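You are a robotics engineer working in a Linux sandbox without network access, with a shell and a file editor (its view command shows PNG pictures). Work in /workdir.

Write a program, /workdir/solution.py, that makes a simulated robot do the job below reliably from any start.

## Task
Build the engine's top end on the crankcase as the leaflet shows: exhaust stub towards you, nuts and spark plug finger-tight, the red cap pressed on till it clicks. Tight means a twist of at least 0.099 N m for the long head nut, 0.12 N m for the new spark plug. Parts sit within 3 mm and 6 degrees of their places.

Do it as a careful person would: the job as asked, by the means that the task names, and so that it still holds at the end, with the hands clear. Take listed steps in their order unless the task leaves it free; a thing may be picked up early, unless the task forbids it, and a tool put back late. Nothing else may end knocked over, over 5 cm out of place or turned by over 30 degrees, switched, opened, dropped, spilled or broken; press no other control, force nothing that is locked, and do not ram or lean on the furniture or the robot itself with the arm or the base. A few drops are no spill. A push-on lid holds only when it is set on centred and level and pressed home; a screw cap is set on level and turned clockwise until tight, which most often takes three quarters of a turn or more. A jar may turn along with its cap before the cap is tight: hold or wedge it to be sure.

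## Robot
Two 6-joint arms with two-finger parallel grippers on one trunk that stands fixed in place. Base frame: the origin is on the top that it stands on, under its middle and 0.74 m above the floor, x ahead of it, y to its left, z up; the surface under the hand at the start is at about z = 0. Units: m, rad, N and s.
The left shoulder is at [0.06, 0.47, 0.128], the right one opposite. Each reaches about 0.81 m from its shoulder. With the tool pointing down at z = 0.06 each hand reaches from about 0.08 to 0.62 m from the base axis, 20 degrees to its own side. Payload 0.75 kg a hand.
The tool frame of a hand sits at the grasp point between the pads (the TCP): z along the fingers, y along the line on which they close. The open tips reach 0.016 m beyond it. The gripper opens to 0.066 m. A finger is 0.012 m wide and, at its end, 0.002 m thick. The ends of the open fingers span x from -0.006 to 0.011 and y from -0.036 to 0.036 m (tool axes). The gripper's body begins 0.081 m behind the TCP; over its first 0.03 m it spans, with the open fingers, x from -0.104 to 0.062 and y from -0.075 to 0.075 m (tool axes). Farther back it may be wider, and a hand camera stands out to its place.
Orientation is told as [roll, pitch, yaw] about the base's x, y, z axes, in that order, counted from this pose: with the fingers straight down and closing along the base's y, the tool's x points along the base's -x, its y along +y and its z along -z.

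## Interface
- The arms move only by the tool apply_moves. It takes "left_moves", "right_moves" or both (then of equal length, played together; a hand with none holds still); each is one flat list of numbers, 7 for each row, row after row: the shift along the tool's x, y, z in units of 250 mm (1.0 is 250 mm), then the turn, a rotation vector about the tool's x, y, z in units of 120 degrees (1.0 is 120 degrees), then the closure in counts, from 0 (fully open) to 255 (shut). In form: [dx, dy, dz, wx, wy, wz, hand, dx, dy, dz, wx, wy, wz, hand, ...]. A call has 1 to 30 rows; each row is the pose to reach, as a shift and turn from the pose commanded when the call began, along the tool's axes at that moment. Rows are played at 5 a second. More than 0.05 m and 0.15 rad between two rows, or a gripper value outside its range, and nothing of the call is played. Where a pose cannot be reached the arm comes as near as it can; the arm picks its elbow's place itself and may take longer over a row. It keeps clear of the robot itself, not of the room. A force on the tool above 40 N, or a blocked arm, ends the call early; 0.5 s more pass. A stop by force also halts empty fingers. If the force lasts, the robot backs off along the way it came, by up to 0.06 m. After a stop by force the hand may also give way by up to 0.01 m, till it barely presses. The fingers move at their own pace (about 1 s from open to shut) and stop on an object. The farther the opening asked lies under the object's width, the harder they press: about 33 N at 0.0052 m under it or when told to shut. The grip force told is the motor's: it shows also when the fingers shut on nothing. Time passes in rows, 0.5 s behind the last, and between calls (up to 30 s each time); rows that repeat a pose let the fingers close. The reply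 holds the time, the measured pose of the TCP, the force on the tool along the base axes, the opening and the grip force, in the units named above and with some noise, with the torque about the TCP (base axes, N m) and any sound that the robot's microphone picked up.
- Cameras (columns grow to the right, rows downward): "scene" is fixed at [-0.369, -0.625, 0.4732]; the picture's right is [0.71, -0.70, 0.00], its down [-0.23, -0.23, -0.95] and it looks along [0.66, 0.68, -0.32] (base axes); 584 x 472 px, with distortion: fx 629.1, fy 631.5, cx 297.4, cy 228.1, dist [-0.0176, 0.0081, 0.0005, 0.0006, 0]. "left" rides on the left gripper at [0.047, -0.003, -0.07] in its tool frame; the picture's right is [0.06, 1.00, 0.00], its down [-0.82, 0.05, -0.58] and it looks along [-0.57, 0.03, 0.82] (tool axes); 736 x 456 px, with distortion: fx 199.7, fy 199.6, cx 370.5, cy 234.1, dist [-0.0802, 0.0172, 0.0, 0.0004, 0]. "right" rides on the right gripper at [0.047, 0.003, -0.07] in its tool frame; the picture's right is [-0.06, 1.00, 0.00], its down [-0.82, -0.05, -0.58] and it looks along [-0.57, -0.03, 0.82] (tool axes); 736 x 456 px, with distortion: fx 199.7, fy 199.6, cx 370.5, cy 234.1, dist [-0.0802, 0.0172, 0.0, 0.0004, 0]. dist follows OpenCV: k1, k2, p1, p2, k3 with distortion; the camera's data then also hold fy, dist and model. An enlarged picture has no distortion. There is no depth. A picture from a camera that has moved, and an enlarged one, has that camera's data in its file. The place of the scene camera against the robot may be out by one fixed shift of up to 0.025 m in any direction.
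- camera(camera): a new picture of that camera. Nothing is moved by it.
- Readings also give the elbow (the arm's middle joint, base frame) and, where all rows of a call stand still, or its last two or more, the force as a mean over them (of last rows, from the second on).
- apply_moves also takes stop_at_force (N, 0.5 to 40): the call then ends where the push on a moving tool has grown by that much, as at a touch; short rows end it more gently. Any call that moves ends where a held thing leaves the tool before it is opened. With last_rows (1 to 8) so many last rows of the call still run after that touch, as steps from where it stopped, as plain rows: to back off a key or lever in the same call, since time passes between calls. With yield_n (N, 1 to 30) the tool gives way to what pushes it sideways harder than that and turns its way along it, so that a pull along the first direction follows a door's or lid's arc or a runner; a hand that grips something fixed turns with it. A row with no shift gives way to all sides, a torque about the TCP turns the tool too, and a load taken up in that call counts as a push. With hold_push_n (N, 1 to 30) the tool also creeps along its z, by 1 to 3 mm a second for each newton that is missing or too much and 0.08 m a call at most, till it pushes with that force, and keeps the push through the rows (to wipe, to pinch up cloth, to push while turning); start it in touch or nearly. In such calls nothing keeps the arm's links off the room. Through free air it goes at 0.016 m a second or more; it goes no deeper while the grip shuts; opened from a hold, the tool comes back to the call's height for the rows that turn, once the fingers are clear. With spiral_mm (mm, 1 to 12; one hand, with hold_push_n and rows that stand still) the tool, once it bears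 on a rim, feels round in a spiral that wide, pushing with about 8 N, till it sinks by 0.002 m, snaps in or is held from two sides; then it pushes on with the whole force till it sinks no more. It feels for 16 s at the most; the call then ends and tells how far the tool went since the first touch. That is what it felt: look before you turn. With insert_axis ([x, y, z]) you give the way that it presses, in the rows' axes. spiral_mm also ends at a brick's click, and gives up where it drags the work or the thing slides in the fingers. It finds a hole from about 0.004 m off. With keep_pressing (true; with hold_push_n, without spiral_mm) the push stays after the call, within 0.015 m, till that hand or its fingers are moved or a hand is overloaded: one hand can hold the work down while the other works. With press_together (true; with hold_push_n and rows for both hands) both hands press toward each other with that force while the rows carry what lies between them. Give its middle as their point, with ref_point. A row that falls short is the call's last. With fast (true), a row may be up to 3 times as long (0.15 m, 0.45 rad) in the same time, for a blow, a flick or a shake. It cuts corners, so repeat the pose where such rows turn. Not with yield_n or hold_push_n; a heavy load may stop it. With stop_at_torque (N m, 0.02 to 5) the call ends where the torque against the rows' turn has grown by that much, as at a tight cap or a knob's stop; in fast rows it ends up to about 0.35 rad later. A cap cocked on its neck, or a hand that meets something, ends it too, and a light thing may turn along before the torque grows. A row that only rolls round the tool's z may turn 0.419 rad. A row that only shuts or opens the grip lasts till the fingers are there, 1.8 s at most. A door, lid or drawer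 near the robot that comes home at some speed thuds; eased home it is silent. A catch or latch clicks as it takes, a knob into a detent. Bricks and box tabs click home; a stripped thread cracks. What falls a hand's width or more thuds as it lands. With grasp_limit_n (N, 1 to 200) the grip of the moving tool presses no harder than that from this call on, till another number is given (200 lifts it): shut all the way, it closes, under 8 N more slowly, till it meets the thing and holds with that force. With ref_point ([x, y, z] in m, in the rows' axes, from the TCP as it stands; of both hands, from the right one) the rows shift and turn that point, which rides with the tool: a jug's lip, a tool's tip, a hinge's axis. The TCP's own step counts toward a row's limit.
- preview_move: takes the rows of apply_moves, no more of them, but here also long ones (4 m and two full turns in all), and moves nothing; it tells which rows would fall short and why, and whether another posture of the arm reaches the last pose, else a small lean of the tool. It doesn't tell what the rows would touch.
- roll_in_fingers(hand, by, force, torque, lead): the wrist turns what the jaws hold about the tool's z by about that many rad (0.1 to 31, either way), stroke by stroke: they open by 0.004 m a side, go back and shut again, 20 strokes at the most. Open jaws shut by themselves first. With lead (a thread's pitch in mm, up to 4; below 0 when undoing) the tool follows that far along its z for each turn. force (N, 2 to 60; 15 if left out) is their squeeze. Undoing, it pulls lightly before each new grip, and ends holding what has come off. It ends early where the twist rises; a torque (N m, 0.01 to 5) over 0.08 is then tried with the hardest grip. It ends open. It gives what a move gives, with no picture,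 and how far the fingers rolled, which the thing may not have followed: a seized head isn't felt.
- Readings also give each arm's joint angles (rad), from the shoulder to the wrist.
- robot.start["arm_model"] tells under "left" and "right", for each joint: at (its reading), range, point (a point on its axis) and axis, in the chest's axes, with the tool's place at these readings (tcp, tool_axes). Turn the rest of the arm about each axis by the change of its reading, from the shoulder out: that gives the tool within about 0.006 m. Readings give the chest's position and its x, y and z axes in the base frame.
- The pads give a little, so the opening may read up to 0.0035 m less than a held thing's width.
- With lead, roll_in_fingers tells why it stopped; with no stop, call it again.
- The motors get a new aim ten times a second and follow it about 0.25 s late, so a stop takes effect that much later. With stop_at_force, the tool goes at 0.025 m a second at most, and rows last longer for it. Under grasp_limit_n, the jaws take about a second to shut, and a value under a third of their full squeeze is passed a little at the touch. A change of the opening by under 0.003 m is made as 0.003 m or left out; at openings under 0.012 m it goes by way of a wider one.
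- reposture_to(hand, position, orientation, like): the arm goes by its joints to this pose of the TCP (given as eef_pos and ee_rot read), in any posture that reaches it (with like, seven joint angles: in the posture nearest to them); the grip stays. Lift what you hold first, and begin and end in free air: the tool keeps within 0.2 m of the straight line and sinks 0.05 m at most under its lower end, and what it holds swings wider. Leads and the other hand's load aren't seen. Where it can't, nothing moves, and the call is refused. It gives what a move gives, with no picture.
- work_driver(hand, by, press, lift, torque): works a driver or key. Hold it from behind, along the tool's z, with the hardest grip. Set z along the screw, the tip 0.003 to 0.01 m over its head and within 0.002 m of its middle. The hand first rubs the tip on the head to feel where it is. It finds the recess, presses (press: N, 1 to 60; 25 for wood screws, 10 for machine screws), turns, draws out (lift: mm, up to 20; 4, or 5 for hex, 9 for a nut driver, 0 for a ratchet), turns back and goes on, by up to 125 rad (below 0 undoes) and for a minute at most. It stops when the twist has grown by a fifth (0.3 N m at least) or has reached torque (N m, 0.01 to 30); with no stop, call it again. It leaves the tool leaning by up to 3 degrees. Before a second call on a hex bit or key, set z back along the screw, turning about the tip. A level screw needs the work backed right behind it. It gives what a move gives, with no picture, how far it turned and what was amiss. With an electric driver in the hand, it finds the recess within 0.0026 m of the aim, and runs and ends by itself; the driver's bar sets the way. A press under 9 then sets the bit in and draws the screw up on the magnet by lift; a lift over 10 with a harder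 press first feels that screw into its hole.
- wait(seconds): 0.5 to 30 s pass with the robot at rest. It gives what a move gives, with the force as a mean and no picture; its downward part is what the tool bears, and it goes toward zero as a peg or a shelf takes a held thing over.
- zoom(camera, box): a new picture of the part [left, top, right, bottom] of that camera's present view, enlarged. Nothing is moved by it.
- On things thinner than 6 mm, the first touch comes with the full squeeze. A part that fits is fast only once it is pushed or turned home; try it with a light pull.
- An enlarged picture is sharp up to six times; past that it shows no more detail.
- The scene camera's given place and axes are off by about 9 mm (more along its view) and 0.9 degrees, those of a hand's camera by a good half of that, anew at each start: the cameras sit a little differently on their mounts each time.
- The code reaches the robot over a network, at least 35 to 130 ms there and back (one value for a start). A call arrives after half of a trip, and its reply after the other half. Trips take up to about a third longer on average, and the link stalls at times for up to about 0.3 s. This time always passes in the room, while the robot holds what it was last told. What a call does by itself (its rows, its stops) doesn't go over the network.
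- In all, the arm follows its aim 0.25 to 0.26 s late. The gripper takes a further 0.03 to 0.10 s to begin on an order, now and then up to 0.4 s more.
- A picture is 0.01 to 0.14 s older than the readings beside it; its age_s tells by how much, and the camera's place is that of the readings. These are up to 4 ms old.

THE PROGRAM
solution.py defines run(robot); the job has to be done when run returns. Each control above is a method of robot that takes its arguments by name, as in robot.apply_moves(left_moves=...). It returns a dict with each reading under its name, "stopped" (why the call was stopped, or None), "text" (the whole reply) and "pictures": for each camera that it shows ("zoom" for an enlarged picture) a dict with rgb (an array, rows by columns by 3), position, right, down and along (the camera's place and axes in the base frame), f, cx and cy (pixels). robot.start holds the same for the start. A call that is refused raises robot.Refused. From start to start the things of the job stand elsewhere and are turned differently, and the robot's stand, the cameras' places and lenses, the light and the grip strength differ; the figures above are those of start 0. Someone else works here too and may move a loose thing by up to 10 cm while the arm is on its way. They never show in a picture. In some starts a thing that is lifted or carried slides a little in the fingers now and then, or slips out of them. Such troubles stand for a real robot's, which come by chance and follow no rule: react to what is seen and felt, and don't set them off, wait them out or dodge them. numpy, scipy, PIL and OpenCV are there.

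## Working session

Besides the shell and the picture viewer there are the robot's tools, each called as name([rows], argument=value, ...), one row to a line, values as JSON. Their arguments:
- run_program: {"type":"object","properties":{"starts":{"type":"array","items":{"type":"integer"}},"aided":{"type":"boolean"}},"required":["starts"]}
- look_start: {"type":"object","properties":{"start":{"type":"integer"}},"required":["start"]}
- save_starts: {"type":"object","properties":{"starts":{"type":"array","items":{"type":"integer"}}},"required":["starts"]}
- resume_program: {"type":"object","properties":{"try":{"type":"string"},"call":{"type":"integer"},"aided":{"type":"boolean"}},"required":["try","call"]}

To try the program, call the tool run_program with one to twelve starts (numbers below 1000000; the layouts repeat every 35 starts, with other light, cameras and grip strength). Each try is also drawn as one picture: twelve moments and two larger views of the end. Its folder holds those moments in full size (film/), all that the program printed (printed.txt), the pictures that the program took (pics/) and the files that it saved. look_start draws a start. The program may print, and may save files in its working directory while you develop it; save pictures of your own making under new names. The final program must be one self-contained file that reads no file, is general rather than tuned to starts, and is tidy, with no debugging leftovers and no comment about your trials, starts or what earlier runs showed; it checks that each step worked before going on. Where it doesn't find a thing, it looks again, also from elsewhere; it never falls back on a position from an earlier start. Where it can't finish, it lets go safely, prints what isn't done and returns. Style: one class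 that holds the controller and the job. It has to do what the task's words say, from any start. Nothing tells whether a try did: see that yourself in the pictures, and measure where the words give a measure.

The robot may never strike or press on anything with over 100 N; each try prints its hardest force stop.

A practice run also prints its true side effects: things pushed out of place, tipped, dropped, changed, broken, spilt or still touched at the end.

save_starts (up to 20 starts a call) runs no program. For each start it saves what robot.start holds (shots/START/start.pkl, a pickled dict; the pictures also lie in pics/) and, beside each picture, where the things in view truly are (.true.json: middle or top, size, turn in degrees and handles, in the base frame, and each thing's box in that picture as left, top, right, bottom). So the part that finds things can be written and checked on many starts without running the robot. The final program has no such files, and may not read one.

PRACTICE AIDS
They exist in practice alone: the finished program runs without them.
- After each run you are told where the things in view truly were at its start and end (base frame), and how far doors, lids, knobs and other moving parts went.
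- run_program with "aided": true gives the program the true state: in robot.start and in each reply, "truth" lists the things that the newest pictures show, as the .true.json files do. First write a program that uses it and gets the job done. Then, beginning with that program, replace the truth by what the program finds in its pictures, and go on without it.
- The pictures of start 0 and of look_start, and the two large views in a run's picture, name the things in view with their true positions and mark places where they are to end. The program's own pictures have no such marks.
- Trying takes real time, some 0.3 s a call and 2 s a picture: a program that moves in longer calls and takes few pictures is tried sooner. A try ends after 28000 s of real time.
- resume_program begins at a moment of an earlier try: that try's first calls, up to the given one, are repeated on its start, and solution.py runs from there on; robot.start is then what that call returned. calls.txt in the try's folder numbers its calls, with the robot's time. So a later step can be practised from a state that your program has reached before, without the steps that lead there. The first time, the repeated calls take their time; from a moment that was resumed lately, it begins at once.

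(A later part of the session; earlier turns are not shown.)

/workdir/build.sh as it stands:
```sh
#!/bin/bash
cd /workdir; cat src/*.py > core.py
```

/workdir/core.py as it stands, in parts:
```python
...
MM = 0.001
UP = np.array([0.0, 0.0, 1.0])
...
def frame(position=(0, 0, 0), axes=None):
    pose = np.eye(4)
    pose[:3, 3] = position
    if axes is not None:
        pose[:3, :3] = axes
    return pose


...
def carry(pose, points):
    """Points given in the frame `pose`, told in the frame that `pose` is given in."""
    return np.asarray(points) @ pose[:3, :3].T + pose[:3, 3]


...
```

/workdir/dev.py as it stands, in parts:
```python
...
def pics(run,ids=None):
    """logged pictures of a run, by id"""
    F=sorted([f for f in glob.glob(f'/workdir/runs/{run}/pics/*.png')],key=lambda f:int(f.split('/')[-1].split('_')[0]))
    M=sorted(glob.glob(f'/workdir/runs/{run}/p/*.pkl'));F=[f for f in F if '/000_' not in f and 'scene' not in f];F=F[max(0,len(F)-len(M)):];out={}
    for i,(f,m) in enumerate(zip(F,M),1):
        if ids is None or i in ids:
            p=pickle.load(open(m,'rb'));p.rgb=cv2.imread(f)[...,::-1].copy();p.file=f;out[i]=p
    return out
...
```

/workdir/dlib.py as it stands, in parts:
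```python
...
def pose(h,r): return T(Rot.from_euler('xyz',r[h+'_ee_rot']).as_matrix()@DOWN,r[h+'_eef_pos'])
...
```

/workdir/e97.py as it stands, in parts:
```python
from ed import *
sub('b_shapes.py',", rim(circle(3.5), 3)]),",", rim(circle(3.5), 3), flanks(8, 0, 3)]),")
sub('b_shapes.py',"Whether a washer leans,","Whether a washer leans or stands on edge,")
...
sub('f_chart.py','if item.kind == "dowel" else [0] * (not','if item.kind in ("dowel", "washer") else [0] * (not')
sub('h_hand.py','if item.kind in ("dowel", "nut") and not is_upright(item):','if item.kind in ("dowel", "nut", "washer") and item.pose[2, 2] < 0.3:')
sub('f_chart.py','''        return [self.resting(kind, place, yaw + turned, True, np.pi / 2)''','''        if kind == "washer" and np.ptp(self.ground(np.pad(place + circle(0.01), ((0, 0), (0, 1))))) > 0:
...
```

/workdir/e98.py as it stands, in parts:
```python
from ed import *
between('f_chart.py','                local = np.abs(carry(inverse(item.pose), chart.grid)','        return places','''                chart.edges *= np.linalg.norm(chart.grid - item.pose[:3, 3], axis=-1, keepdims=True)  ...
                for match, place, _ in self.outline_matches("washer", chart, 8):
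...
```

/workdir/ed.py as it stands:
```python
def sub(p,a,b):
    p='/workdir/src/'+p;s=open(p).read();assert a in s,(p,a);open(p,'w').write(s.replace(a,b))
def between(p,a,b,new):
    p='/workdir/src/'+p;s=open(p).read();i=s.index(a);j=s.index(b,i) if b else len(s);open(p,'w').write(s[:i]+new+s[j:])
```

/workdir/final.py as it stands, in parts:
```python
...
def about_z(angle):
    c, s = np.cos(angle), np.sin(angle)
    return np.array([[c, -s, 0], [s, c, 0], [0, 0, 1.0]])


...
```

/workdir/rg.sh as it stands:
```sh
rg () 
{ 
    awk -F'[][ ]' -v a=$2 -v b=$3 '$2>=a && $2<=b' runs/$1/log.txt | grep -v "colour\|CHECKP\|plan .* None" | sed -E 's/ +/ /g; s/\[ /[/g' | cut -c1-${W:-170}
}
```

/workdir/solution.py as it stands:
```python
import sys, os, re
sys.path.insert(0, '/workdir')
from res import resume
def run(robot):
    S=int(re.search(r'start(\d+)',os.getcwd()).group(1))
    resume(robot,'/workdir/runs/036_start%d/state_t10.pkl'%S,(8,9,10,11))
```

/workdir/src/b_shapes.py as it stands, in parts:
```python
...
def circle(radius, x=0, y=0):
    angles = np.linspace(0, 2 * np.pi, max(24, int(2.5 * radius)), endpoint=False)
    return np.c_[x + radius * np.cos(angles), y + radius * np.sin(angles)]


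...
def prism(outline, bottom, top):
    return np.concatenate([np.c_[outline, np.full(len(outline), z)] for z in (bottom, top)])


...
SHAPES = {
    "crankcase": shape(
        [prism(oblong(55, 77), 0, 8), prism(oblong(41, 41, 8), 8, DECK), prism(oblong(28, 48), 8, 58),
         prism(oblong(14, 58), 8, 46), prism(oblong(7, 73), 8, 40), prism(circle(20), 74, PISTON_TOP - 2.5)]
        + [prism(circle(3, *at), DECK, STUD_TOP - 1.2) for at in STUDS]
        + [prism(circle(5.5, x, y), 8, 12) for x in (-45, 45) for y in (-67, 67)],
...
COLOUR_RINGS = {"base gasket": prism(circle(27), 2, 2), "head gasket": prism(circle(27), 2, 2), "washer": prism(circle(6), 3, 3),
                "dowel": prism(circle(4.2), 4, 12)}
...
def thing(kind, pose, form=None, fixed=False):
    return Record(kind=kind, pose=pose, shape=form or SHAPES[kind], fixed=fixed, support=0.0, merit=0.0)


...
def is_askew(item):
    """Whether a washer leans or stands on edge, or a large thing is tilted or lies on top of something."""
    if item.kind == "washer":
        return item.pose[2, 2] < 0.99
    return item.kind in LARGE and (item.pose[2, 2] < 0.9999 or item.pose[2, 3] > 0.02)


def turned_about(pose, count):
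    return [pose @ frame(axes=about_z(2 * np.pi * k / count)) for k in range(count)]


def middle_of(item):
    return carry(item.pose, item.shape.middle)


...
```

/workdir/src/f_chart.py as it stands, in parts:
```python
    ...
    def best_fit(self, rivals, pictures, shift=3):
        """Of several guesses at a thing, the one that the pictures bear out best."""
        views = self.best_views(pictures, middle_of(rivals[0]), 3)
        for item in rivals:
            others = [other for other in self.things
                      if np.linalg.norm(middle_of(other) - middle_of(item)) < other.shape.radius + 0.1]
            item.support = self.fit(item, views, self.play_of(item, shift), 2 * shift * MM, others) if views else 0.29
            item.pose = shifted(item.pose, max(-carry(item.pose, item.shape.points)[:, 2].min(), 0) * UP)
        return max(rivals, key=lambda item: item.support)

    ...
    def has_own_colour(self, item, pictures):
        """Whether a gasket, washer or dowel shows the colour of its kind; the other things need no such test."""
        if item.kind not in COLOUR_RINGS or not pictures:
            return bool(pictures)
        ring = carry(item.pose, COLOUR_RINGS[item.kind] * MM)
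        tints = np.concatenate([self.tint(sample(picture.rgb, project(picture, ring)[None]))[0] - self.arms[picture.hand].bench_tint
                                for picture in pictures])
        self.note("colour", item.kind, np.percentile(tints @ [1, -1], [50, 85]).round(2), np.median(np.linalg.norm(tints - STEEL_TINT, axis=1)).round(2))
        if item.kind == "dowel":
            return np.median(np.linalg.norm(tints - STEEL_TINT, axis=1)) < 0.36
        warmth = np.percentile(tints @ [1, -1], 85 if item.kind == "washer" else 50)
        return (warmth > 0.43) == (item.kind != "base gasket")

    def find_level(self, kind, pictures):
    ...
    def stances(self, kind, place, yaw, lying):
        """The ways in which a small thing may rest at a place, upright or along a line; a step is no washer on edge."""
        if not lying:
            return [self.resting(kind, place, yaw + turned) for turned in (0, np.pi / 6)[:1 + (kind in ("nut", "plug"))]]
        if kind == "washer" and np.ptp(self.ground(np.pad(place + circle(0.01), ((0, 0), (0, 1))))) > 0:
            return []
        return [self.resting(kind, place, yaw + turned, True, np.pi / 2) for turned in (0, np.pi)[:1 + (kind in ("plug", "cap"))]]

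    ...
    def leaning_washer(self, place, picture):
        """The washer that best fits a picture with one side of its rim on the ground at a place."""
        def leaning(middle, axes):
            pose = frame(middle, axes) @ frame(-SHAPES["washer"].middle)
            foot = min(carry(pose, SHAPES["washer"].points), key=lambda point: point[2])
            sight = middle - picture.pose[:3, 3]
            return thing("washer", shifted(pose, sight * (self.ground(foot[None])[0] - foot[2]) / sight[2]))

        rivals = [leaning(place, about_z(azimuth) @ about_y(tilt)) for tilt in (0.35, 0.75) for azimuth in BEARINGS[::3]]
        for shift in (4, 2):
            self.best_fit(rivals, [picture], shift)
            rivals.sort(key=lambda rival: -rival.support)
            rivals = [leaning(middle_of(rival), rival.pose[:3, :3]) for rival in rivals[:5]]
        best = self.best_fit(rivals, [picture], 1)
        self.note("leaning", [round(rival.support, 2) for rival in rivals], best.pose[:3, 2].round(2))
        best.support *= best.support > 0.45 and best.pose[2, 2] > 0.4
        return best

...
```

```bash
cd /workdir && cat > e100.py <<'EOF'
from ed import *
sub('b_shapes.py','''def turned_about(pose, count):''','''def is_on_edge(item):
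    return item.kind == "washer" and abs(item.pose[2, 2]) < 0.4


def turned_about(pose, count):''')
sub('f_chart.py','''2 * shift * MM, others) if views else 0.29
''','''2 * shift * MM, others) if views else 0.29
            item.support -= 0.3 * is_on_edge(item)
''')
sub('f_chart.py','''        ring = carry(item.pose, COLOUR_RINGS[item.kind] * MM)
        tints =''','''        ring = carry(item.pose, COLOUR_RINGS[item.kind] * MM)
        if is_on_edge(item):
            ring = carry(item.pose, prism(circle(8), 1.5, 1.5) * MM)
            ring = ring[ring[:, 2] > middle_of(item)[2] + 5 * MM]
        tints =''')
sub('f_chart.py','''        warmth = np.percentile(tints @ [1, -1], 85 if item.kind == "washer" else 50)
        return (warmth > 0.43) == (item.kind != "base gasket")
''','''        if item.kind == "washer":
            self.note("  yellow", np.mean((tints @ [1, -1] > 0.43)).round(2), np.mean((tints @ [1, -1] > 0.43) & (tints[:, 1] < -0.06)).round(2), np.median(tints, 0).round(2))
            return np.mean((tints @ [1, -1] > 0.43) & (tints[:, 1] < -0.06)) > 0.15
        return (np.median(tints @ [1, -1]) > 0.43) == (item.kind == "head gasket")
''')
sub('f_chart.py','best.support > 0.45 and best.pose[2, 2] > 0.4','best.support > 0.45 and not is_on_edge(best)')
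EOF
PYTHONPATH=. python e100.py && ./build.sh && cat an94.py && cat > an96.py <<'EOF'
"""an96.py: colour of washers in logged 'examine' pictures: refit offline"""
import sys,re
from dev import *
class Q(Off):
    def note(s,*a):
        if a[0] in('  yellow',): print('     ',*a)
def go(run,ck,ids):
    b=Q(run,ck);L=open(f'runs/{run}/log.txt').read();P=pics(run,ids)
    for t in b.things:
        if t.kind in SHAPES: t.shape=SHAPES[t.kind]
    b.things=[t for t in b.things if t.kind!='washer' or t.fixed]
    for i in ids:
        m=re.search(r'p%d\] examine washer (\[.*?\]) \w+ \[(.*?)\]'%i,L);place=np.array(m.group(2).split(),float)
        if place[2]>.1: R=[thing('washer',frame(place-1.5*MM*UP))]
        else:
            R=b.stances('washer',place[:2],0,False)
            for y in np.arange(0,np.pi,np.pi/12): R+=b.stances('washer',place[:2],y,True)
        best=b.best_fit(R,[P[i]],2)
        print(i,place,round(best.support,2),is_on_edge(best));print('     ',b.has_own_colour(best,[P[i]]))
go('045_start238','t12',[20,59,21,36,92,32,72,111,133,134,158,180,228])
EOF
python an96.py
```

```text
from dev import *
import sys
run=sys.argv[1];b=Off(run,sys.argv[2]);P=pics(run,range(int(sys.argv[3]),int(sys.argv[4])+1));P=list(P.values())
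b.note=lambda *a: print(*a) if a[0]!='colour' and (a[0]!='  found' or a[1]=='washer') else None
print(b.engine.pose[:3,3]);t=time.time();b.take_stock(P);print(time.time()-t)
20 [0.1091 0.1266 0.008 ] 0.52 True
        yellow 1.0 1.0 [ 0.36 -0.34]
      True
59 [0.11   0.1274 0.008 ] 0.53 True
        yellow 1.0 1.0 [ 0.36 -0.33]
      True
21 [0.1489 0.0945 0.0015] 0.78 False
        yellow 1.0 1.0 [ 0.39 -0.35]
      True
36 [0.3161 0.0339 0.0015] 0.81 False
        yellow 1.0 1.0 [ 0.39 -0.36]
      True
92 [0.2801 0.0371 0.1727] 0.87 False
        yellow 1.0 1.0 [ 0.4  -0.36]
      True
32 [ 0.3731 -0.2544  0.017 ] 0.13 False
        yellow 0.67 0.67 [ 0.42 -0.2 ]
      True
72 [ 0.2125 -0.083   0.0081] 0.62 True
        yellow 1.0 1.0 [ 1.52 -0.13]
      True
111 [ 0.2143 -0.3966  0.008 ] 0.0 False
        yellow 0.38 0.38 [0.21 0.1 ]
      True
133 [ 0.2318 -0.0912  0.008 ] 0.14 False
        yellow 0.67 0.33 [0.45 0.01]
      True
134 [ 0.2237 -0.0629  0.008 ] 0.24 False
        yellow 0.71 0.21 [ 1.25 -0.01]
      True
158 [0.1787 0.6009 0.0081] 0.22 True
        yellow 0.0 0.0 [ 0.02 -0.  ]
      False
180 [ 0.2322 -0.4015  0.008 ] 0.0 False
        yellow 0.46 0.46 [ 0.28 -0.07]
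      True
228 [ 0.2086 -0.3926  0.008 ] 0.31 True
        yellow 0.86 0.86 [ 0.69 -0.36]
      True
```

```bash
cd /workdir && sed -i 's/(tints\[:, 1\] < -0.06)/(tints[:, 0] < 0.62)/g' src/f_chart.py && ./build.sh && python an96.py | paste - - - && python an94.py 038_start235 t11 2 19 2>&1 | tail -3; ls runs/041_start235/*.pkl runs/042_start238/*.pkl runs/043_start241/*.pkl
```

```text
20 [0.1091 0.1266 0.008 ] 0.52 True	        yellow 1.0 1.0 [ 0.36 -0.34]	      True
59 [0.11   0.1274 0.008 ] 0.53 True	        yellow 1.0 1.0 [ 0.36 -0.33]	      True
21 [0.1489 0.0945 0.0015] 0.78 False	        yellow 1.0 1.0 [ 0.39 -0.35]	      True
36 [0.3161 0.0339 0.0015] 0.81 False	        yellow 1.0 1.0 [ 0.39 -0.36]	      True
92 [0.2801 0.0371 0.1727] 0.87 False	        yellow 1.0 1.0 [ 0.4  -0.36]	      True
32 [ 0.3731 -0.2544  0.017 ] 0.13 False	        yellow 0.67 0.67 [ 0.42 -0.2 ]	      True
72 [ 0.2125 -0.083   0.0081] 0.62 True	        yellow 1.0 0.0 [ 1.52 -0.13]	      False
111 [ 0.2143 -0.3966  0.008 ] 0.0 False	        yellow 0.38 0.04 [0.21 0.1 ]	      False
133 [ 0.2318 -0.0912  0.008 ] 0.14 False	        yellow 0.67 0.33 [0.45 0.01]	      True
134 [ 0.2237 -0.0629  0.008 ] 0.24 False	        yellow 0.71 0.04 [ 1.25 -0.01]	      False
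158 [0.1787 0.6009 0.0081] 0.22 True	        yellow 0.0 0.0 [ 0.02 -0.  ]	      False
180 [ 0.2322 -0.4015  0.008 ] 0.0 False	        yellow 0.46 0.04 [ 0.28 -0.07]	      False
228 [ 0.2086 -0.3926  0.008 ] 0.31 True	        yellow 0.86 0.0 [ 0.69 -0.36]	      False
    s.__dict__.update(pickle.load(open(f'/workdir/runs/{run}/state_{name}.pkl','rb')))
                                  ~~~~^^^^^^^^^^^^^^^^^^^^^^^^^^^^^^^^^^^^^^^^^^^^^^
FileNotFoundError: [Errno 2] No such file or directory: '/workdir/runs/038_start235/state_t11.pkl'
runs/041_start235/calls.pkl
runs/041_start235/state_t11.pkl
runs/041_start235/state_t12.pkl
runs/042_start238/calls.pkl
runs/042_start238/state_t11.pkl
runs/042_start238/state_t12.pkl
runs/042_start238/state_t13.pkl
runs/042_start238/state_t14.pkl
runs/042_start238/state_t15.pkl
runs/042_start238/state_t16.pkl
runs/042_start238/state_t17.pkl
runs/042_start238/state_t18.pkl
runs/042_start238/state_t19.pkl
runs/042_start238/state_t20.pkl
runs/042_start238/state_t21.pkl
runs/042_start238/state_t22.pkl
runs/043_start241/calls.pkl
runs/043_start241/state_t11.pkl
runs/043_start241/state_t12.pkl
```

```bash
cd /workdir && cat > an97.py <<'EOF'
import sys,re
from dev import *
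class Q(Off):
    def note(s,*a):
        if a[0] in('  yellow',): print(*a[1:],end=' | ')
for S in (293,299,300,402,404,406,407,409,411,414):
    run='044_start%d'%S;b=Q(run,'t9');L=open(f'runs/{run}/log.txt').read()
    M=[(int(m.group(1)),np.array(m.group(3).split(),float),m.group(2)) for m in re.finditer(r'p(\d+)\] examine washer (\[.*?\]) \w+ \[(.*?)\]',L)]
    P=pics(run,[m[0] for m in M]);b.things=[t for t in b.things if t.kind!='washer' or t.fixed];print(S,end=' ')
    for i,place,sup in M:
        best=b.best_fit([thing('washer',frame(place-1.5*MM*UP))],[P[i]],1);print(round(best.support,2),end=' ');b.has_own_colour(best,[P[i]])
    print()
EOF
python an97.py; for r in 041_start235 042_start238 043_start241; do python an94.py $r t11 2 19 2>&1 | grep "found washer" | head -7; echo; done
```

```text
293 0.7 1.0 1.0 [ 0.37 -0.33] | 0.74 1.0 1.0 [ 0.37 -0.32] | 0.71 1.0 1.0 [ 0.37 -0.33] | 0.69 1.0 1.0 [ 0.37 -0.33] | 
299 0.78 1.0 1.0 [ 0.38 -0.34] | 0.75 1.0 1.0 [ 0.38 -0.34] | 0.76 1.0 1.0 [ 0.38 -0.34] | 0.75 1.0 1.0 [ 0.38 -0.34] | 
300 0.68 1.0 1.0 [ 0.37 -0.31] | 0.67 1.0 1.0 [ 0.37 -0.31] | 0.66 1.0 1.0 [ 0.38 -0.31] | 0.7 1.0 1.0 [ 0.37 -0.3 ] | 
402 0.7 1.0 1.0 [ 0.38 -0.33] | 0.67 1.0 1.0 [ 0.37 -0.33] | 0.66 1.0 1.0 [ 0.37 -0.32] | 0.71 1.0 1.0 [ 0.37 -0.33] | 
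404 0.76 1.0 1.0 [ 0.37 -0.3 ] | 0.69 1.0 1.0 [ 0.38 -0.29] | 0.71 1.0 1.0 [ 0.38 -0.3 ] | 0.7 1.0 1.0 [ 0.37 -0.29] | 
406 0.78 1.0 1.0 [ 0.4  -0.34] | 0.79 1.0 1.0 [ 0.38 -0.33] | 0.74 1.0 1.0 [ 0.38 -0.33] | 0.67 1.0 1.0 [ 0.39 -0.33] | 
407 0.64 1.0 1.0 [ 0.37 -0.33] | 0.61 1.0 1.0 [ 0.37 -0.33] | 0.66 1.0 1.0 [ 0.37 -0.34] | 0.61 1.0 1.0 [ 0.37 -0.33] | 
409 0.65 1.0 1.0 [ 0.36 -0.32] | 0.73 1.0 1.0 [ 0.36 -0.31] | 0.71 1.0 1.0 [ 0.36 -0.32] | 0.93 1.0 1.0 [ 0.36 -0.31] | 0.24 0.83 0.33 [ 0.61 -0.06] | 0.78 1.0 1.0 [ 0.36 -0.32] | 
411 0.66 1.0 1.0 [ 0.37 -0.31] | 0.66 1.0 1.0 [ 0.37 -0.32] | 0.67 1.0 1.0 [ 0.37 -0.32] | 0.68 1.0 1.0 [ 0.37 -0.32] | 
414 0.72 1.0 1.0 [ 0.39 -0.32] | 0.71 1.0 1.0 [ 0.4  -0.32] | 0.74 1.0 1.0 [ 0.37 -0.33] | 0.7 1.0 1.0 [ 0.38 -0.32] | 
  found washer True 1.06 0.66 True [0.4266 0.097  0.0016]
  found washer True 0.9 0.48 True [0.0887 0.1122 0.0081]
  found washer True 0.76 0.4 True [0.4574 0.2549 0.0015]
  found washer True 0.67 0.42 True [0.2369 0.0854 0.1583]
  found washer False 0.6 0.35 True [ 0.2576 -0.1466  0.0205]
  found washer False 0.54 0.34 True [ 0.2575 -0.1467  0.0204]
  found washer False 0.49 0.24 True [ 0.26   -0.0596  0.0202]

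  found washer True 0.87 0.46 True [0.1481 0.091  0.0015]
  found washer True 0.76 0.37 True [0.3188 0.0336 0.0015]
  found washer True 0.73 0.32 True [0.1096 0.1242 0.0081]
  found washer True 0.57 0.62 True [0.2823 0.0358 0.1724]
  found washer False 0.54 0.29 True [ 0.2593 -0.1123  0.0205]
  found washer False 0.51 0.26 True [ 0.2628 -0.2012  0.0198]
  found washer False 0.51 0.26 True [ 0.2611 -0.2449  0.021 ]

  found washer True 1.07 0.76 True [ 0.5065 -0.0527  0.0015]
  found washer True 0.98 0.6 True [0.2533 0.1067 0.0026]
  found washer True 0.92 0.67 True [ 0.2814 -0.0507  0.1594]
  found washer True 0.83 0.65 True [0.3042 0.0363 0.0103]
  found washer False 0.56 0.31 True [ 0.3222 -0.1647  0.0205]
  found washer False 0.56 0.31 True [ 0.3279 -0.2972  0.0203]
  found washer False 0.52 0.27 True [ 0.328  -0.2535  0.0205]
```

resume_program(try="040_start241", call=658, aided=true)

```text
start 241: the program ran to its end; ended at 1851 s after 519 calls; force stops 14, the hardest at 60 N; side effects: none; picture: runs/046_start241/film.png
truly, at the start (base frame, m): grey base gasket middle [0.153, 0.296, 0.016], turned -60.0 degrees; copper head gasket middle [0.411, 0.297, 0.016], turned -88.0 degrees; black cylinder barrel middle [0.174, 0.162, 0.035], turned 0.0 degrees; finned cylinder head middle [0.424, 0.079, 0.015], turned 33.0 degrees; hollow dowel middle [0.241, -0.103, 0.015], turned 109.0 degrees; thick washer middle [0.325, -0.167, 0.021], turned -89.0 degrees; hollow dowel middle [0.14, -0.05, 0.007], turned 5.0 degrees; thick washer middle [0.326, -0.211, 0.021], turned -89.0 degrees; hollow dowel middle [0.466, -0.346, 0.007], turned -128.0 degrees; thick washer middle [0.327, -0.255, 0.021], turned -89.0 degrees; hollow dowel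 middle [0.473, -0.049, 0.007], turned 171.0 degrees; thick washer middle [0.328, -0.299, 0.021], turned -89.0 degrees; long head nut middle [0.201, -0.025, 0.007], turned 124.0 degrees; long head nut middle [0.277, -0.237, 0.016], turned 176.0 degrees; long head nut middle [0.409, -0.038, 0.007], turned 55.0 degrees; long head nut middle [0.107, -0.269, 0.007], turned 102.0 degrees
truly, at the end (base frame, m): 
Trying again: the fingers missed the washer.
Trying again: the fingers missed the washer.
Trying again: the right arm was stopped on its way.
Trying again: the fingers missed the washer.
Trying again: the fingers missed the washer.
Trying again: the fingers missed the washer.
Trying again: the fingers missed the washer.
CRASH
```

resume_program(try="038_start235", call=643, aided=true)

```text
start 235: the program ran to its end; ended at 1702 s after 392 calls; force stops 7, the hardest at 40 N; side effects: none; picture: runs/047_start235/film.png
truly, at the start (base frame, m): grey base gasket middle [0.276, 0.421, 0.016], turned -110.0 degrees; copper head gasket middle [0.392, 0.422, 0.016], turned -117.0 degrees; black cylinder barrel middle [0.386, 0.226, 0.035], turned 35.0 degrees; finned cylinder head middle [0.206, 0.296, 0.015], turned -88.0 degrees; hollow dowel middle [0.433, 0.087, 0.007], turned 137.0 degrees; thick washer middle [0.258, -0.012, 0.021], turned -90.0 degrees; hollow dowel middle [0.131, 0.009, 0.007], turned -150.0 degrees; thick washer middle [0.258, -0.056, 0.021], turned -90.0 degrees; hollow dowel middle [0.371, 0.076, 0.007], turned 85.0 degrees; thick washer middle [0.258, -0.1, 0.021], turned -90.0 degrees; hollow dowel middle [0.122, 0.067, 0.007], turned -108.0 degrees; thick washer middle [0.258, -0.144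, 0.021], turned -90.0 degrees; long head nut middle [0.438, -0.057, 0.007], turned -73.0 degrees; long head nut middle [0.197, -0.214, 0.007], turned -62.0 degrees; long head nut middle [0.447, -0.121, 0.007], turned -165.0 degrees; long head nut middle [0.096, -0.086, 0.007], turned -129.0 degrees
truly, at the end (base frame, m): grey base gasket middle [0.246, 0.12, 0.069], turned 90.0 degrees; black cylinder barrel middle [0.23, 0.12, 0.105], turned -90.0 degrees; finned cylinder head middle [0.245, 0.121, 0.156], turned -90.0 degrees; thick washer middle [0.217, 0.148, 0.161], turned -30.0 degrees; thick washer middle [0.23, 0.097, 0.16], turned 171.0 degrees; thick washer middle [0.273, 0.092, 0.161], turned -152.0 degrees; thick washer middle [0.197, 0.133, 0.01], turned -129.0 degrees; long head nut middle [0.438, -0.057, 0.007], turned -73.0 degrees; long head nut middle [0.197, -0.214, 0.007], turned -62.0 degrees; long head nut middle [0.447, -0.121, 0.007], turned -165.0 degrees; long head nut middle [0.096, -0.086, 0.007], turned -129.0 degrees; new spark plug middle [0.324, 0.048, 0.01], turned -149.0 degrees; red plug cap middle [0.445, 0.023, 0.01], turned 95.0 degrees; flange nut middle [0.245, -0.52, 0.093], turned -90.0 degrees; blue shoe spring middle [0.247, -0.493, 0.059], turned 175.0 degrees; clutch bell middle [0.245, -0.52, 0.061], turned -90.0 degrees
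Trying again: no arm gets at the washer.
Trying again: the fingers missed the washer.
Trying again: no arm gets its fingertips to the washer.
Trying again: no arm gets its fingertips to the washer.
Trying again: no arm gets its fingertips to the washer.
Trying again: no arm gets at the washer.
Trying again: no arm gets its fingertips to the washer.
Trying again: no arm gets at the washer.
Trying again: no arm gets its fingertips to the washer.
CRASH
```

```bash
cd /workdir && source rg.sh && W=150 rg 046_start241 0 99999 | grep -v "settled\|perch\|found\|lowered\|brass\|plan \|board\|yellow\|TRY\|studs" | tail -n +18 | head -75
```

```text
[624 p33] look washer [0.82] [-0.3 0.6 -0.1 0. 0. 0. ]
[628 p34] look washer [0.82] [0.3 -0.2 -0.4 0. 0. 0. ]
[629 p34] closed 0.0137 [-0. 0.5 0.5 -4.6 -7.1 -1.6]
[633 p35] look washer [0.82, 0.69, 0.7, 0.59] [0.3 0.8 -2.4 -45.1 1. -0.2]
[637 p37] look washer [0.77, 0.69, 0.64, 0.55] [-0. 0.2 -0. -7.9 0.8 0. ]
[644 p39] look washer [0.83, 0.72, 0.62, 0.53] [0.1 0.1 0.4 -8.6 -0.2 0. ]
[656 p40] look washer [0.82, 0.73, 0.61, 0.41] [0.1 0. 0.3 -5.2 0.3 -0. ]
[661 p42] look washer [0.92, 0.73, 0.5] [-0. -0.2 -1.1 0.8 -5. -0. ]
[661 p42] over seat washer True -0.1
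[661 p42] ==== STEP 10 washer
[664 p43] examine washer [0.84, 0.84] True [0.2808 -0.0521 0.1592]
[667 p44] look washer [0.87] [-0.5 0.7 0. 0. 0. 0. ]
[669 p45] look washer [0.87] [0.5 -0.1 -0.1 0. 0. 0. ]
[682 p45] stopped right stopped in row 5 (right hand): the force on the tool passed its limit at 40 N (the readings are from after the stop); the comm
[682 p45] pressed 3 [0.1 -0.9 17.9] [4.9, 8.5, 6.6] 
[683 p46] look washer [0.88] [-0.3 -0.3 0.2 0. 0. 0. ]
[684 p46] closed 0.0 [-0.1 -0.7 15.9 20.3 -39. -3.2]
[685 p46] TROUBLE the fingers missed the washer 
[693 p47] examine washer [0.71, 0.7, 0.55, 0.23, 0.23, 0.09, 0.06, -0.01, 0.71] True [0.3041 0.0368 0.009 ]
[696 p48] look washer [0.69] [-0.1 -0.3 -0.1 0. 0. 0. ]
[698 p49] look washer [0.83] [-0.3 0.3 -0.2 0. 0. 0. ]
[711 p50] look washer [0.85] [-0.3 -0.3 -0. 0. 0. 0. ]
[712 p50] closed 0.0 [0.2 1. 3.1 -13.9 3.7 -2.8]
[713 p50] TROUBLE the fingers missed the washer 
[721 p51] examine washer [0.84, 0.84] True [0.281 -0.052 0.1592]
[724 p52] look washer [0.86] [-0.4 0.6 -0.1 0. 0. 0. ]
[726 p53] look washer [0.87] [-0.2 -0.1 0.1 0. 0. 0. ]
[730 p53] stopped right stopped in row 3 (right hand): the force on the tool passed its limit at 40 N (the readings are from after the stop); the comm
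[731 p53] TROUBLE the right arm was stopped on its way 
[739 p54] leaning [0.38, 0.4, 0.1, 0.09, 0.11] [0.36 -0.05 0.93]
[739 p54] examine washer [0.09, 0.08, -0.3, -0.17, -0.13, -0.24, -0.2, -0.15, 0.17] True [0.2969 0.0364 0.0087]
[779 p73] examine washer [0.09, 0.09] True [0.3299 -0.2962 0.0204]
[781 p74] examine washer [0.12, 0.12] True [0.3287 -0.2543 0.0202]
[783 p75] examine washer [0.15, 0.15] True [0.3231 -0.21 0.0202]
[785 p76] examine washer [0.16, 0.16] True [0.3221 -0.166 0.0206]
[788 p77] leaning [0.33, 0.33, 0.33, 0.32, 0.21] [0.7 -0.01 0.72]
[788 p77] examine washer [-0.01, 0.11, 0.35, -0.15, -0.21, -0.27, -0.19, -0.16, 0.35] True [0.5549 0.5517 0.008 ]
[827 p96] examine washer [0.1, 0.1] True [0.3299 -0.256 0.02 ]
[829 p97] examine washer [0.11, 0.15] True [0.325 -0.2973 0.0209]
[831 p98] examine washer [0.84, 0.84] True [0.2813 -0.0526 0.1596]
[835 p99] look washer [0.78] [-1.1 1.1 -0. 0. 0. 0. ]
[837 p100] look washer [0.8] [0.7 -0.5 -0.1 0. 0. 0. ]
[850 p101] look washer [0.8] [-0.6 0.2 -0.2 0. 0. 0. ]
[851 p101] closed 0.0053 [-3.6 -4.5 3. 5.1 -17.1 -5.8]
[852 p101] TROUBLE the fingers missed the washer 
[859 p102] examine washer [0.1, 0.1] True [0.3211 -0.1636 0.0204]
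[900 p121] examine washer [0.09, 0.11] True [0.328 -0.2585 0.0202]
[902 p122] examine washer [0.09, 0.12] True [0.3305 -0.3008 0.0207]
[904 p123] examine washer [0.29, 0.34] True [0.2792 -0.0469 0.1729]
[907 p124] look washer [0.34] [-7.2 3.3 0.7 0. 0. 0. ]
[909 p125] look washer [0.29] [0. 2.2 2.5 0. 0. 0. ]
[918 p125] pressed 3 [0.6 -0.1 -0.5] [1.1, -3.4, 20.8] 
[919 p126] look washer [0.34] [-0.1 0.2 0.4 0. 0. 0. ]
[920 p126] closed 0.0 [-1.9 0.7 -2.2 0.5 2.2 -5. ]
[921 p126] TROUBLE the fingers missed the washer 
[928 p127] examine washer [0.08, 0.09] True [0.3255 -0.2141 0.02 ]
[968 p146] examine washer [0.17, 0.17] True [0.3259 -0.2542 0.0206]
[970 p147] examine washer [0.1, 0.1] True [0.3275 -0.2934 0.0208]
[972 p148] examine washer [0.1, 0.1] True [0.3282 -0.1666 0.0203]
[974 p149] examine washer [0.06, 0.09] True [0.3262 -0.2052 0.0208]
[976 p150] examine washer [0.84, 0.84] True [0.2817 -0.0523 0.1595]
[979 p151] look washer [0.81] [-1.8 2.5 0. 0. 0. 0. ]
[981 p152] look washer [0.78] [0.3 -0. -0. 0. 0. 0. ]
[994 p152] stopped right stopped in row 4 (right hand): the force on the tool passed its limit at 40 N (the readings are from after the stop); the com
[994 p152] pressed 3 [1.2 -2.1 17.1] [4.4, 8.7, 7.2] 
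[995 p153] look washer [0.8] [0. -0.3 -0.3 0. 0. 0. ]
[996 p153] closed 0.0 [-1.3 1.4 15.3 -19.9 32.4 -1.8]
[997 p153] TROUBLE the fingers missed the washer 
[1004 p154] examine washer [0.84, 0.84] True [0.2803 -0.0511 0.1592]
[1008 p155] look washer [0.86] [1.3 -0.9 0.1 0. 0. 0. ]
[1010 p156] look washer [0.79] [-0.5 0.5 -0.2 0. 0. 0. ]
[1023 p156] pressed 3 [-7.6 -0.6 1.1] [7.7, 12.4, 14.9] 
[1024 p157] look washer [0.8] [-1.4 0.1 -0.1 0. 0. 0. ]
[1025 p157] closed 0.0239 [0.6 6.2 -0.8 -12.9 -0. 13.5]
[1026 p157] TROUBLE the fingers missed the washer 
```

```bash
cd /workdir && source rg.sh && W=150 rg 047_start235 0 99999 | grep -v "settled\|perch\|found\|lowered\|brass\|plan \|board\|yellow\|TRY\|studs" | tail -n +14 | head -50
```

```text
[586 p27] look washer [0.7] [-2. -2.4 -0.6 0. 0. 0. ]
[588 p28] look washer [0.82] [1.3 0.5 -0. 0. 0. 0. ]
[591 p28] pressed 3 [0.3 0.7 1. ] [0.5, 0.3, 12.5] 
[592 p29] look washer [0.81] [0.1 0.5 -0.3 0. 0. 0. ]
[593 p29] closed 0.0148 [0.2 -0.1 -0.8 1. 0. 0.8]
[596 p30] look washer [0.81, 0.67, 0.75, 0.65] [0.5 -0. -0.1 11.9 0.6 0.1]
[601 p32] look washer [0.84, 0.66, 0.76, 0.65] [0.1 -0. -0.2 -3.1 -0.1 -0. ]
[604 p34] look washer [0.84, 0.72, 0.76, 0.03] [0. -0. 0. 6.2 -0.8 0. ]
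[609 p36] look washer [0.86, 0.69, 0.52] [-0.1 -0. -1.7 4.3 3.1 0. ]
[609 p36] over seat washer True -0.7
[609 p36] ==== STEP 9 washer
[612 p37] examine washer [0.78, 0.78] True [0.2301 0.0916 0.1589]
[616 p38] look washer [0.7] [-0.3 1.1 -0.2 0. 0. 0. ]
[618 p39] look washer [0.67] [-0.2 0.7 -0.2 0. 0. 0. ]
[631 p40] look washer [0.72] [-0.2 0.3 -0.3 0. 0. 0. ]
[632 p40] closed 0.0042 [2.3 0. 13.2 -21.4 -30.9 5.6]
[633 p40] TROUBLE the fingers missed the washer 
[640 p41] leaning [0.32, 0.22, 0.22, 0.2, 0.19] [0.68 0.56 0.48]
[640 p41] examine washer [0.48, 0.19, 0.48, -0.02, -0.1, -0.07, -0.17, 0.39, 0.53] True [0.2344 0.3064 0.008 ]
[643 p42] look washer [0.76] [-2. 0. -0.2 30.2 -35. 5. ]
[645 p43] look washer [0.9] [-0.1 0.6 -0.2 -2.2 2.3 4.1]
[654 p44] look washer [0.87] [-0.4 0.2 -0.7 2.3 -2.5 -1.2]
[655 p44] closed 0.0141 [0.9 0. 0. 3.8 3.7 3.6]
[658 p45] look washer [0.78, 0.76, 0.69, 0.57] [-0.6 -0.1 0.4 -10.3 -0.3 0.2]
[665 p47] look washer [0.81, 0.77, 0.74, 0.55] [-0.1 -0. -0. -9.6 0.5 0.1]
[677 p49] look washer [0.81, 0.64, 0.66, 0.47] [-0.2 0.3 -0.4 -15. 0.5 -0. ]
[682 p51] look washer [0.58, 0.6, 0.58] [-0.3 0. 5.6 -4.7 1. 0. ]
[682 p51] over seat washer True 6.6
[682 p51] touch washer left 3.7 -1.0
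[692 p52] pressed 6 [-1. 3.3 -2.4] [1.4, -1.5, 18.0] 
[696 p53] look washer [0.71, 0.65, 0.3] [1.2 -0.2 -2. 7.4 0.3 -0. ]
[696 p53] over seat washer True -1.0
[706 p53] pressed 14 [-0.5 0.5 -2. ] [-1.0, 1.2, 20.3] 
[710 p54] look washer [0.72, 0.69, 0.35] [1.1 0.1 -2.7 -2. 0.1 -0. ]
[710 p54] over seat washer True -1.7
[711 p54] ==== STEP 10 washer
[715 p55] examine washer [0.12, 0.12] True [0.2589 -0.1476 0.0205]
[756 p74] examine washer [0.1, 0.11] True [0.2651 -0.1484 0.0205]
[758 p75] examine washer [0.15, 0.15] True [0.2591 -0.019 0.0205]
[760 p76] examine washer [0.12, 0.12] True [0.26 -0.104 0.0209]
[762 p77] examine washer [0.13, 0.13] True [0.2596 -0.0619 0.0206]
[764 p78] leaning [0.17, 0.16, 0.16, 0.16, 0.16] [-0.39 -0.02 0.92]
[764 p78] examine washer [0.08, 0.09, 0.09] True [0.3808 -0.0051 0.0105]
[805 p97] leaning [0.53, 0.5, 0.48, 0.48, 0.48] [0.19 0.29 0.94]
[805 p97] examine washer [0.51, 0.51, 0.53] True [0.1981 0.1307 0.0122]
[805 p97] TROUBLE no arm gets its fingertips to the washer 
[812 p98] examine washer [0.12, 0.12] True [0.2582 -0.0162 0.0207]
[852 p117] examine washer [0.1, 0.11] True [0.2634 -0.1077 0.0201]
[854 p118] examine washer [0.12, 0.12] True [0.2573 -0.1506 0.0203]
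[856 p119] examine washer [0.06, 0.09] True [0.2598 -0.0559 0.0205]
```

```bash
cd /workdir && awk 'length>132{print FILENAME": "$0}' final.py; ./build.sh && python strip.py && awk 'length>132{print FILENAME": "$0}' final.py
```

```text
final.py:             return [self.grasp_at([radius * np.cos(a), radius * np.sin(a), height], a + b, tilt, depth, width, abs(tilt) / 30 + cost)
lines 2387 longest 133 classes ['EngineBuilder']
unknown set()
unknown attrs set()
final.py:             return [self.grasp_at([radius * np.cos(a), radius * np.sin(a), height], a + b, tilt, depth, width, abs(tilt) / 30 + cost)
```

```bash
cd /workdir && cat > e101.py <<'EOF'
from ed import *
sub('h_hand.py','''[radius * np.cos(a), radius * np.sin(a), height], a + b''','''about_z(a) @ [radius, 0, height], a + b''')
EOF
PYTHONPATH=. python e101.py && ./build.sh && python strip.py && cp final.py solution.py && cp final.py backup/final_048.py && grep -n "note(\|show(" solution.py | head; python -c "import solution"
```

```text
lines 2387 longest 132 classes ['EngineBuilder']
unknown set()
unknown attrs set()
```

run_program(starts=[509,516])

```text
start 509: the program ran to its end; ended at 3066 s after 1860 calls; force stops 6, the hardest at 57 N; side effects: none; picture: runs/048_start509/film.png
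truly, at the start (base frame, m): grey base gasket middle [0.152, 0.294, 0.016], turned -65.0 degrees; copper head gasket middle [0.413, 0.319, 0.016], turned -79.0 degrees; black cylinder barrel middle [0.401, 0.155, 0.035], turned -14.0 degrees; finned cylinder head middle [0.131, 0.116, 0.015], turned 142.0 degrees; hollow dowel middle [0.275, 0.034, 0.015], turned 59.0 degrees; thick washer middle [0.264, -0.155, 0.021], turned -90.0 degrees; hollow dowel middle [0.484, -0.006, 0.007], turned 79.0 degrees; thick washer middle [0.264, -0.199, 0.021], turned -90.0 degrees; hollow dowel middle [0.365, -0.335, 0.007], turned -6.0 degrees; thick washer middle [0.264, -0.243, 0.021], turned -90.0 degrees; hollow dowel middle [0.318, -0.305, 0.016], turned -20.0 degrees; thick washer middle [0.264, -0.287, 0.021], turned -90.0 degrees; long head nut middle [0.562, -0.244, 0.007], turned -55.0 degrees; long head nut middle [0.25, -0.36, 0.007], turned 153.0 degrees; long head nut middle [0.226, -0.152, 0.016], turned 133.0 degrees; long head nut middle [0.14, -0.022, 0.007], turned -139.0 degrees
truly, at the end (base frame, m): grey base gasket middle [0.295, -0.03, 0.069], turned 180.0 degrees; copper head gasket middle [0.295, -0.03, 0.14], turned -179.0 degrees; black cylinder barrel middle [0.28, -0.03, 0.104], turned -90.0 degrees; finned cylinder head middle [0.295, -0.031, 0.156], turned 90.0 degrees; thick washer middle [0.323, -0.058, 0.16], turned 68.0 degrees; hollow dowel middle [0.267, -0.002, 0.139], turned 66.0 degrees; thick washer middle [0.267, -0.058, 0.16], turned 24.0 degrees; thick washer middle [0.267, -0.002, 0.16], turned -95.0 degrees; long head nut middle [0.267, -0.002, 0.174], turned 104.0 degrees; long head nut middle [0.323, -0.058, 0.174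], turned -35.0 degrees; long head nut middle [0.267, -0.058, 0.174], turned 108.0 degrees; long head nut middle [0.323, -0.002, 0.174], turned -90.0 degrees; new spark plug middle [0.295, -0.031, 0.193], turned -83.0 degrees; red plug cap middle [0.295, -0.031, 0.223], turned 77.0 degrees; new shoe middle [0.254, -0.482, 0.014], turned -90.0 degrees; flange nut middle [0.295, -0.67, 0.093], turned -90.0 degrees
Trying again: the dowel is no longer where it was.
Trying again: the dowel could not be brought within reach.
Trying again: the dowel could not be brought within reach.
The top end is built. Twists at the wrist in N m: nut 0.20, nut 0.25, nut 0.23, nut 0.23, plug 0.28.

start 516: the program ran to its end; ended at 898 s after 562 calls; force stops 7, the hardest at 48 N; side effects: none; picture: runs/048_start516/film.png
truly, at the start (base frame, m): grey base gasket middle [0.289, 0.526, 0.016], turned -57.0 degrees; copper head gasket middle [0.406, 0.529, 0.016], turned -85.0 degrees; black cylinder barrel middle [0.419, 0.343, 0.035], turned 139.0 degrees; finned cylinder head middle [0.193, 0.341, 0.015], turned 58.0 degrees; hollow dowel middle [0.222, 0.184, 0.005], turned -90.0 degrees; thick washer middle [0.308, 0.038, 0.021], turned -90.0 degrees; hollow dowel middle [0.186, -0.036, 0.007], turned -133.0 degrees; thick washer middle [0.308, -0.006, 0.021], turned -90.0 degrees; thick washer middle [0.308, -0.05, 0.021], turned -90.0 degrees; hollow dowel middle [0.191, 0.107, 0.007], turned -64.0 degrees; thick washer middle [0.308, -0.094, 0.021], turned -90.0 degrees; long head nut middle [0.354, -0.124, 0.011], turned -90.0 degrees; long head nut middle [0.484, -0.026, 0.007], turned 109.0 degrees; long head nut middle [0.272, -0.188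, 0.007], turned 157.0 degrees; long head nut middle [0.097, -0.073, 0.007], turned -58.0 degrees; new spark plug middle [0.404, 0.091, 0.01], turned -103.0 degrees
truly, at the end (base frame, m): grey base gasket middle [0.295, 0.17, 0.069], turned 0.0 degrees; copper head gasket middle [0.406, 0.529, 0.016], turned -85.0 degrees; black cylinder barrel middle [0.247, 0.131, 0.138], turned -64.0 degrees; finned cylinder head middle [0.193, 0.341, 0.015], turned 58.0 degrees; hollow dowel middle [0.158, 0.0, 0.005], turned 90.0 degrees; thick washer middle [0.308, 0.038, 0.021], turned -90.0 degrees; hollow dowel middle [0.323, 0.142, 0.068], turned -168.0 degrees; thick washer middle [0.308, -0.006, 0.021], turned -90.0 degrees; hollow dowel middle [0.267, 0.198, 0.068], turned 169.0 degrees; thick washer middle [0.308, -0.05, 0.021], turned -90.0 degrees; hollow dowel middle [0.191, 0.107, 0.007], turned -64.0 degrees; thick washer middle [0.308, -0.094, 0.021], turned -90.0 degrees; long head nut middle [0.354, -0.124, 0.011], turned -90.0 degrees; long head nut middle [0.484, -0.026, 0.007], turned 109.0 degrees; long head nut middle [0.272, -0.188, 0.007], turned 157.0 degrees; long head nut middle [0.097, -0.073, 0.007], turned -58.0 degrees
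Trying again: the barrel slipped out of the fingers.
Trying again: the left arm was stopped on its way.
Trying again: the barrel is no longer where it was.
Trying again: the fingers missed the barrel.
Trying again: the barrel is no longer where it was.
Trying again: the barrel is no longer where it was.
Trying again: the fingers missed the barrel.
Stopped: the fingers missed the barrel. Not done: barrel, dowel, dowel, head gasket, head, washer, washer, washer, washer, nut, nut, nut, nut, plug, cap.
```

```bash
cd /workdir && cat rep.py && head -c 600 runs/048_start516/calls.txt && ls runs/048_start516/pics | wc -l
```

```text
"""offline state from the pictures of a try of the final program (no logs there)"""
from dev import *
import json
class Rep(EngineBuilder):
    def __init__(s,run):
        s.run=run;d=f'/workdir/runs/{run}/pics/'
        s.files=sorted([f for f in glob.glob(d+'*.png') if '/000_' not in f and 'scene' not in f],key=lambda f:int(f.split('/')[-1].split('_')[0]))
        st=pickle.load(open('/workdir/runs/036_start214/state_ready.pkl','rb'));mounts={h:a.mount for h,a in st['arms'].items()}
        s.__dict__.update(st);s.things=s.things[:3];s.spares=[];s.doubts=[];s.verbose=False
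        for h,a in s.arms.items():
            a.errors=a.errors*0;a.held=a.grip=None;a.lens=s.lens_of(s.shot(d+f'000_{h}.png'))
        f=f'/workdir/v/rep_{run}.pkl'
        if os.path.exists(f): s.__dict__.update(pickle.load(open(f,'rb')))
        else:
            S=[s.pic(k,'left' if k<15 else 'right') for k in range(30)];s.calibrate(S);s.find_fixtures(S)
            C=[s.pic(k,'left' if k<39 else 'right') for k in range(30,48)]
            s.adjust_errors(S+C,*s.match_patches(S+C,5),.0016);s.find_fixtures(S+C);s.take_stock(C)
            pickle.dump({k:s.__dict__[k] for k in('arms','things','engine','wall','spares')},open(f,'wb'))
        for t in s.things:
            if t.kind in SHAPES: t.shape=SHAPES[t.kind]
    def note(s,*a):
        if s.verbose: print(*a)
    def shot(s,f):
        j=json.load(open(f[:-3]+'json'));j['rgb']=cv2.imread(f)[...,::-1].copy();return j
    def joints(s,k,hand):
        return joints_at(hand,s.told_camera(json.load(open(s.files[k][:-3]+'json')))@inverse(s.arms[hand].mount))
    def pic(s,k,hand,opening=.066):
        sh=s.shot(s.files[k]);q=s.joints(k,hand)
        return Record(rgb=sh['rgb'],hand=hand,joints=q,pose=s.true_camera(hand,q),fingers=fingers_of(s.true_tool(hand,q),opening),id=k,**s.lens_of(sh))
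1 1.8 s apply_moves
2 3.0 s apply_moves
3 4.2 s apply_moves
4 4.4 s camera
5 6.0 s apply_moves
6 6.1 s camera
7 9.9 s apply_moves
8 10.0 s camera
9 11.7 s apply_moves
10 11.8 s camera
11 15.4 s apply_moves
12 15.5 s camera
13 18.6 s apply_moves
14 18.7 s camera
15 20.9 s apply_moves
16 21.0 s camera
17 23.8 s apply_moves
18 24.1 s camera
19 26.7 s apply_moves
20 26.8 s camera
21 28.9 s apply_moves
22 29.0 s camera
23 31.6 s apply_moves
24 31.7 s camera
25 35.5 s apply_moves
26 35.6 s camera
27 38.9 s apply_moves
28 39.0 s camera
29 41.2 s apply_moves
30 41.3 s camera
31 44.3 s apply_moves
32 4350
```

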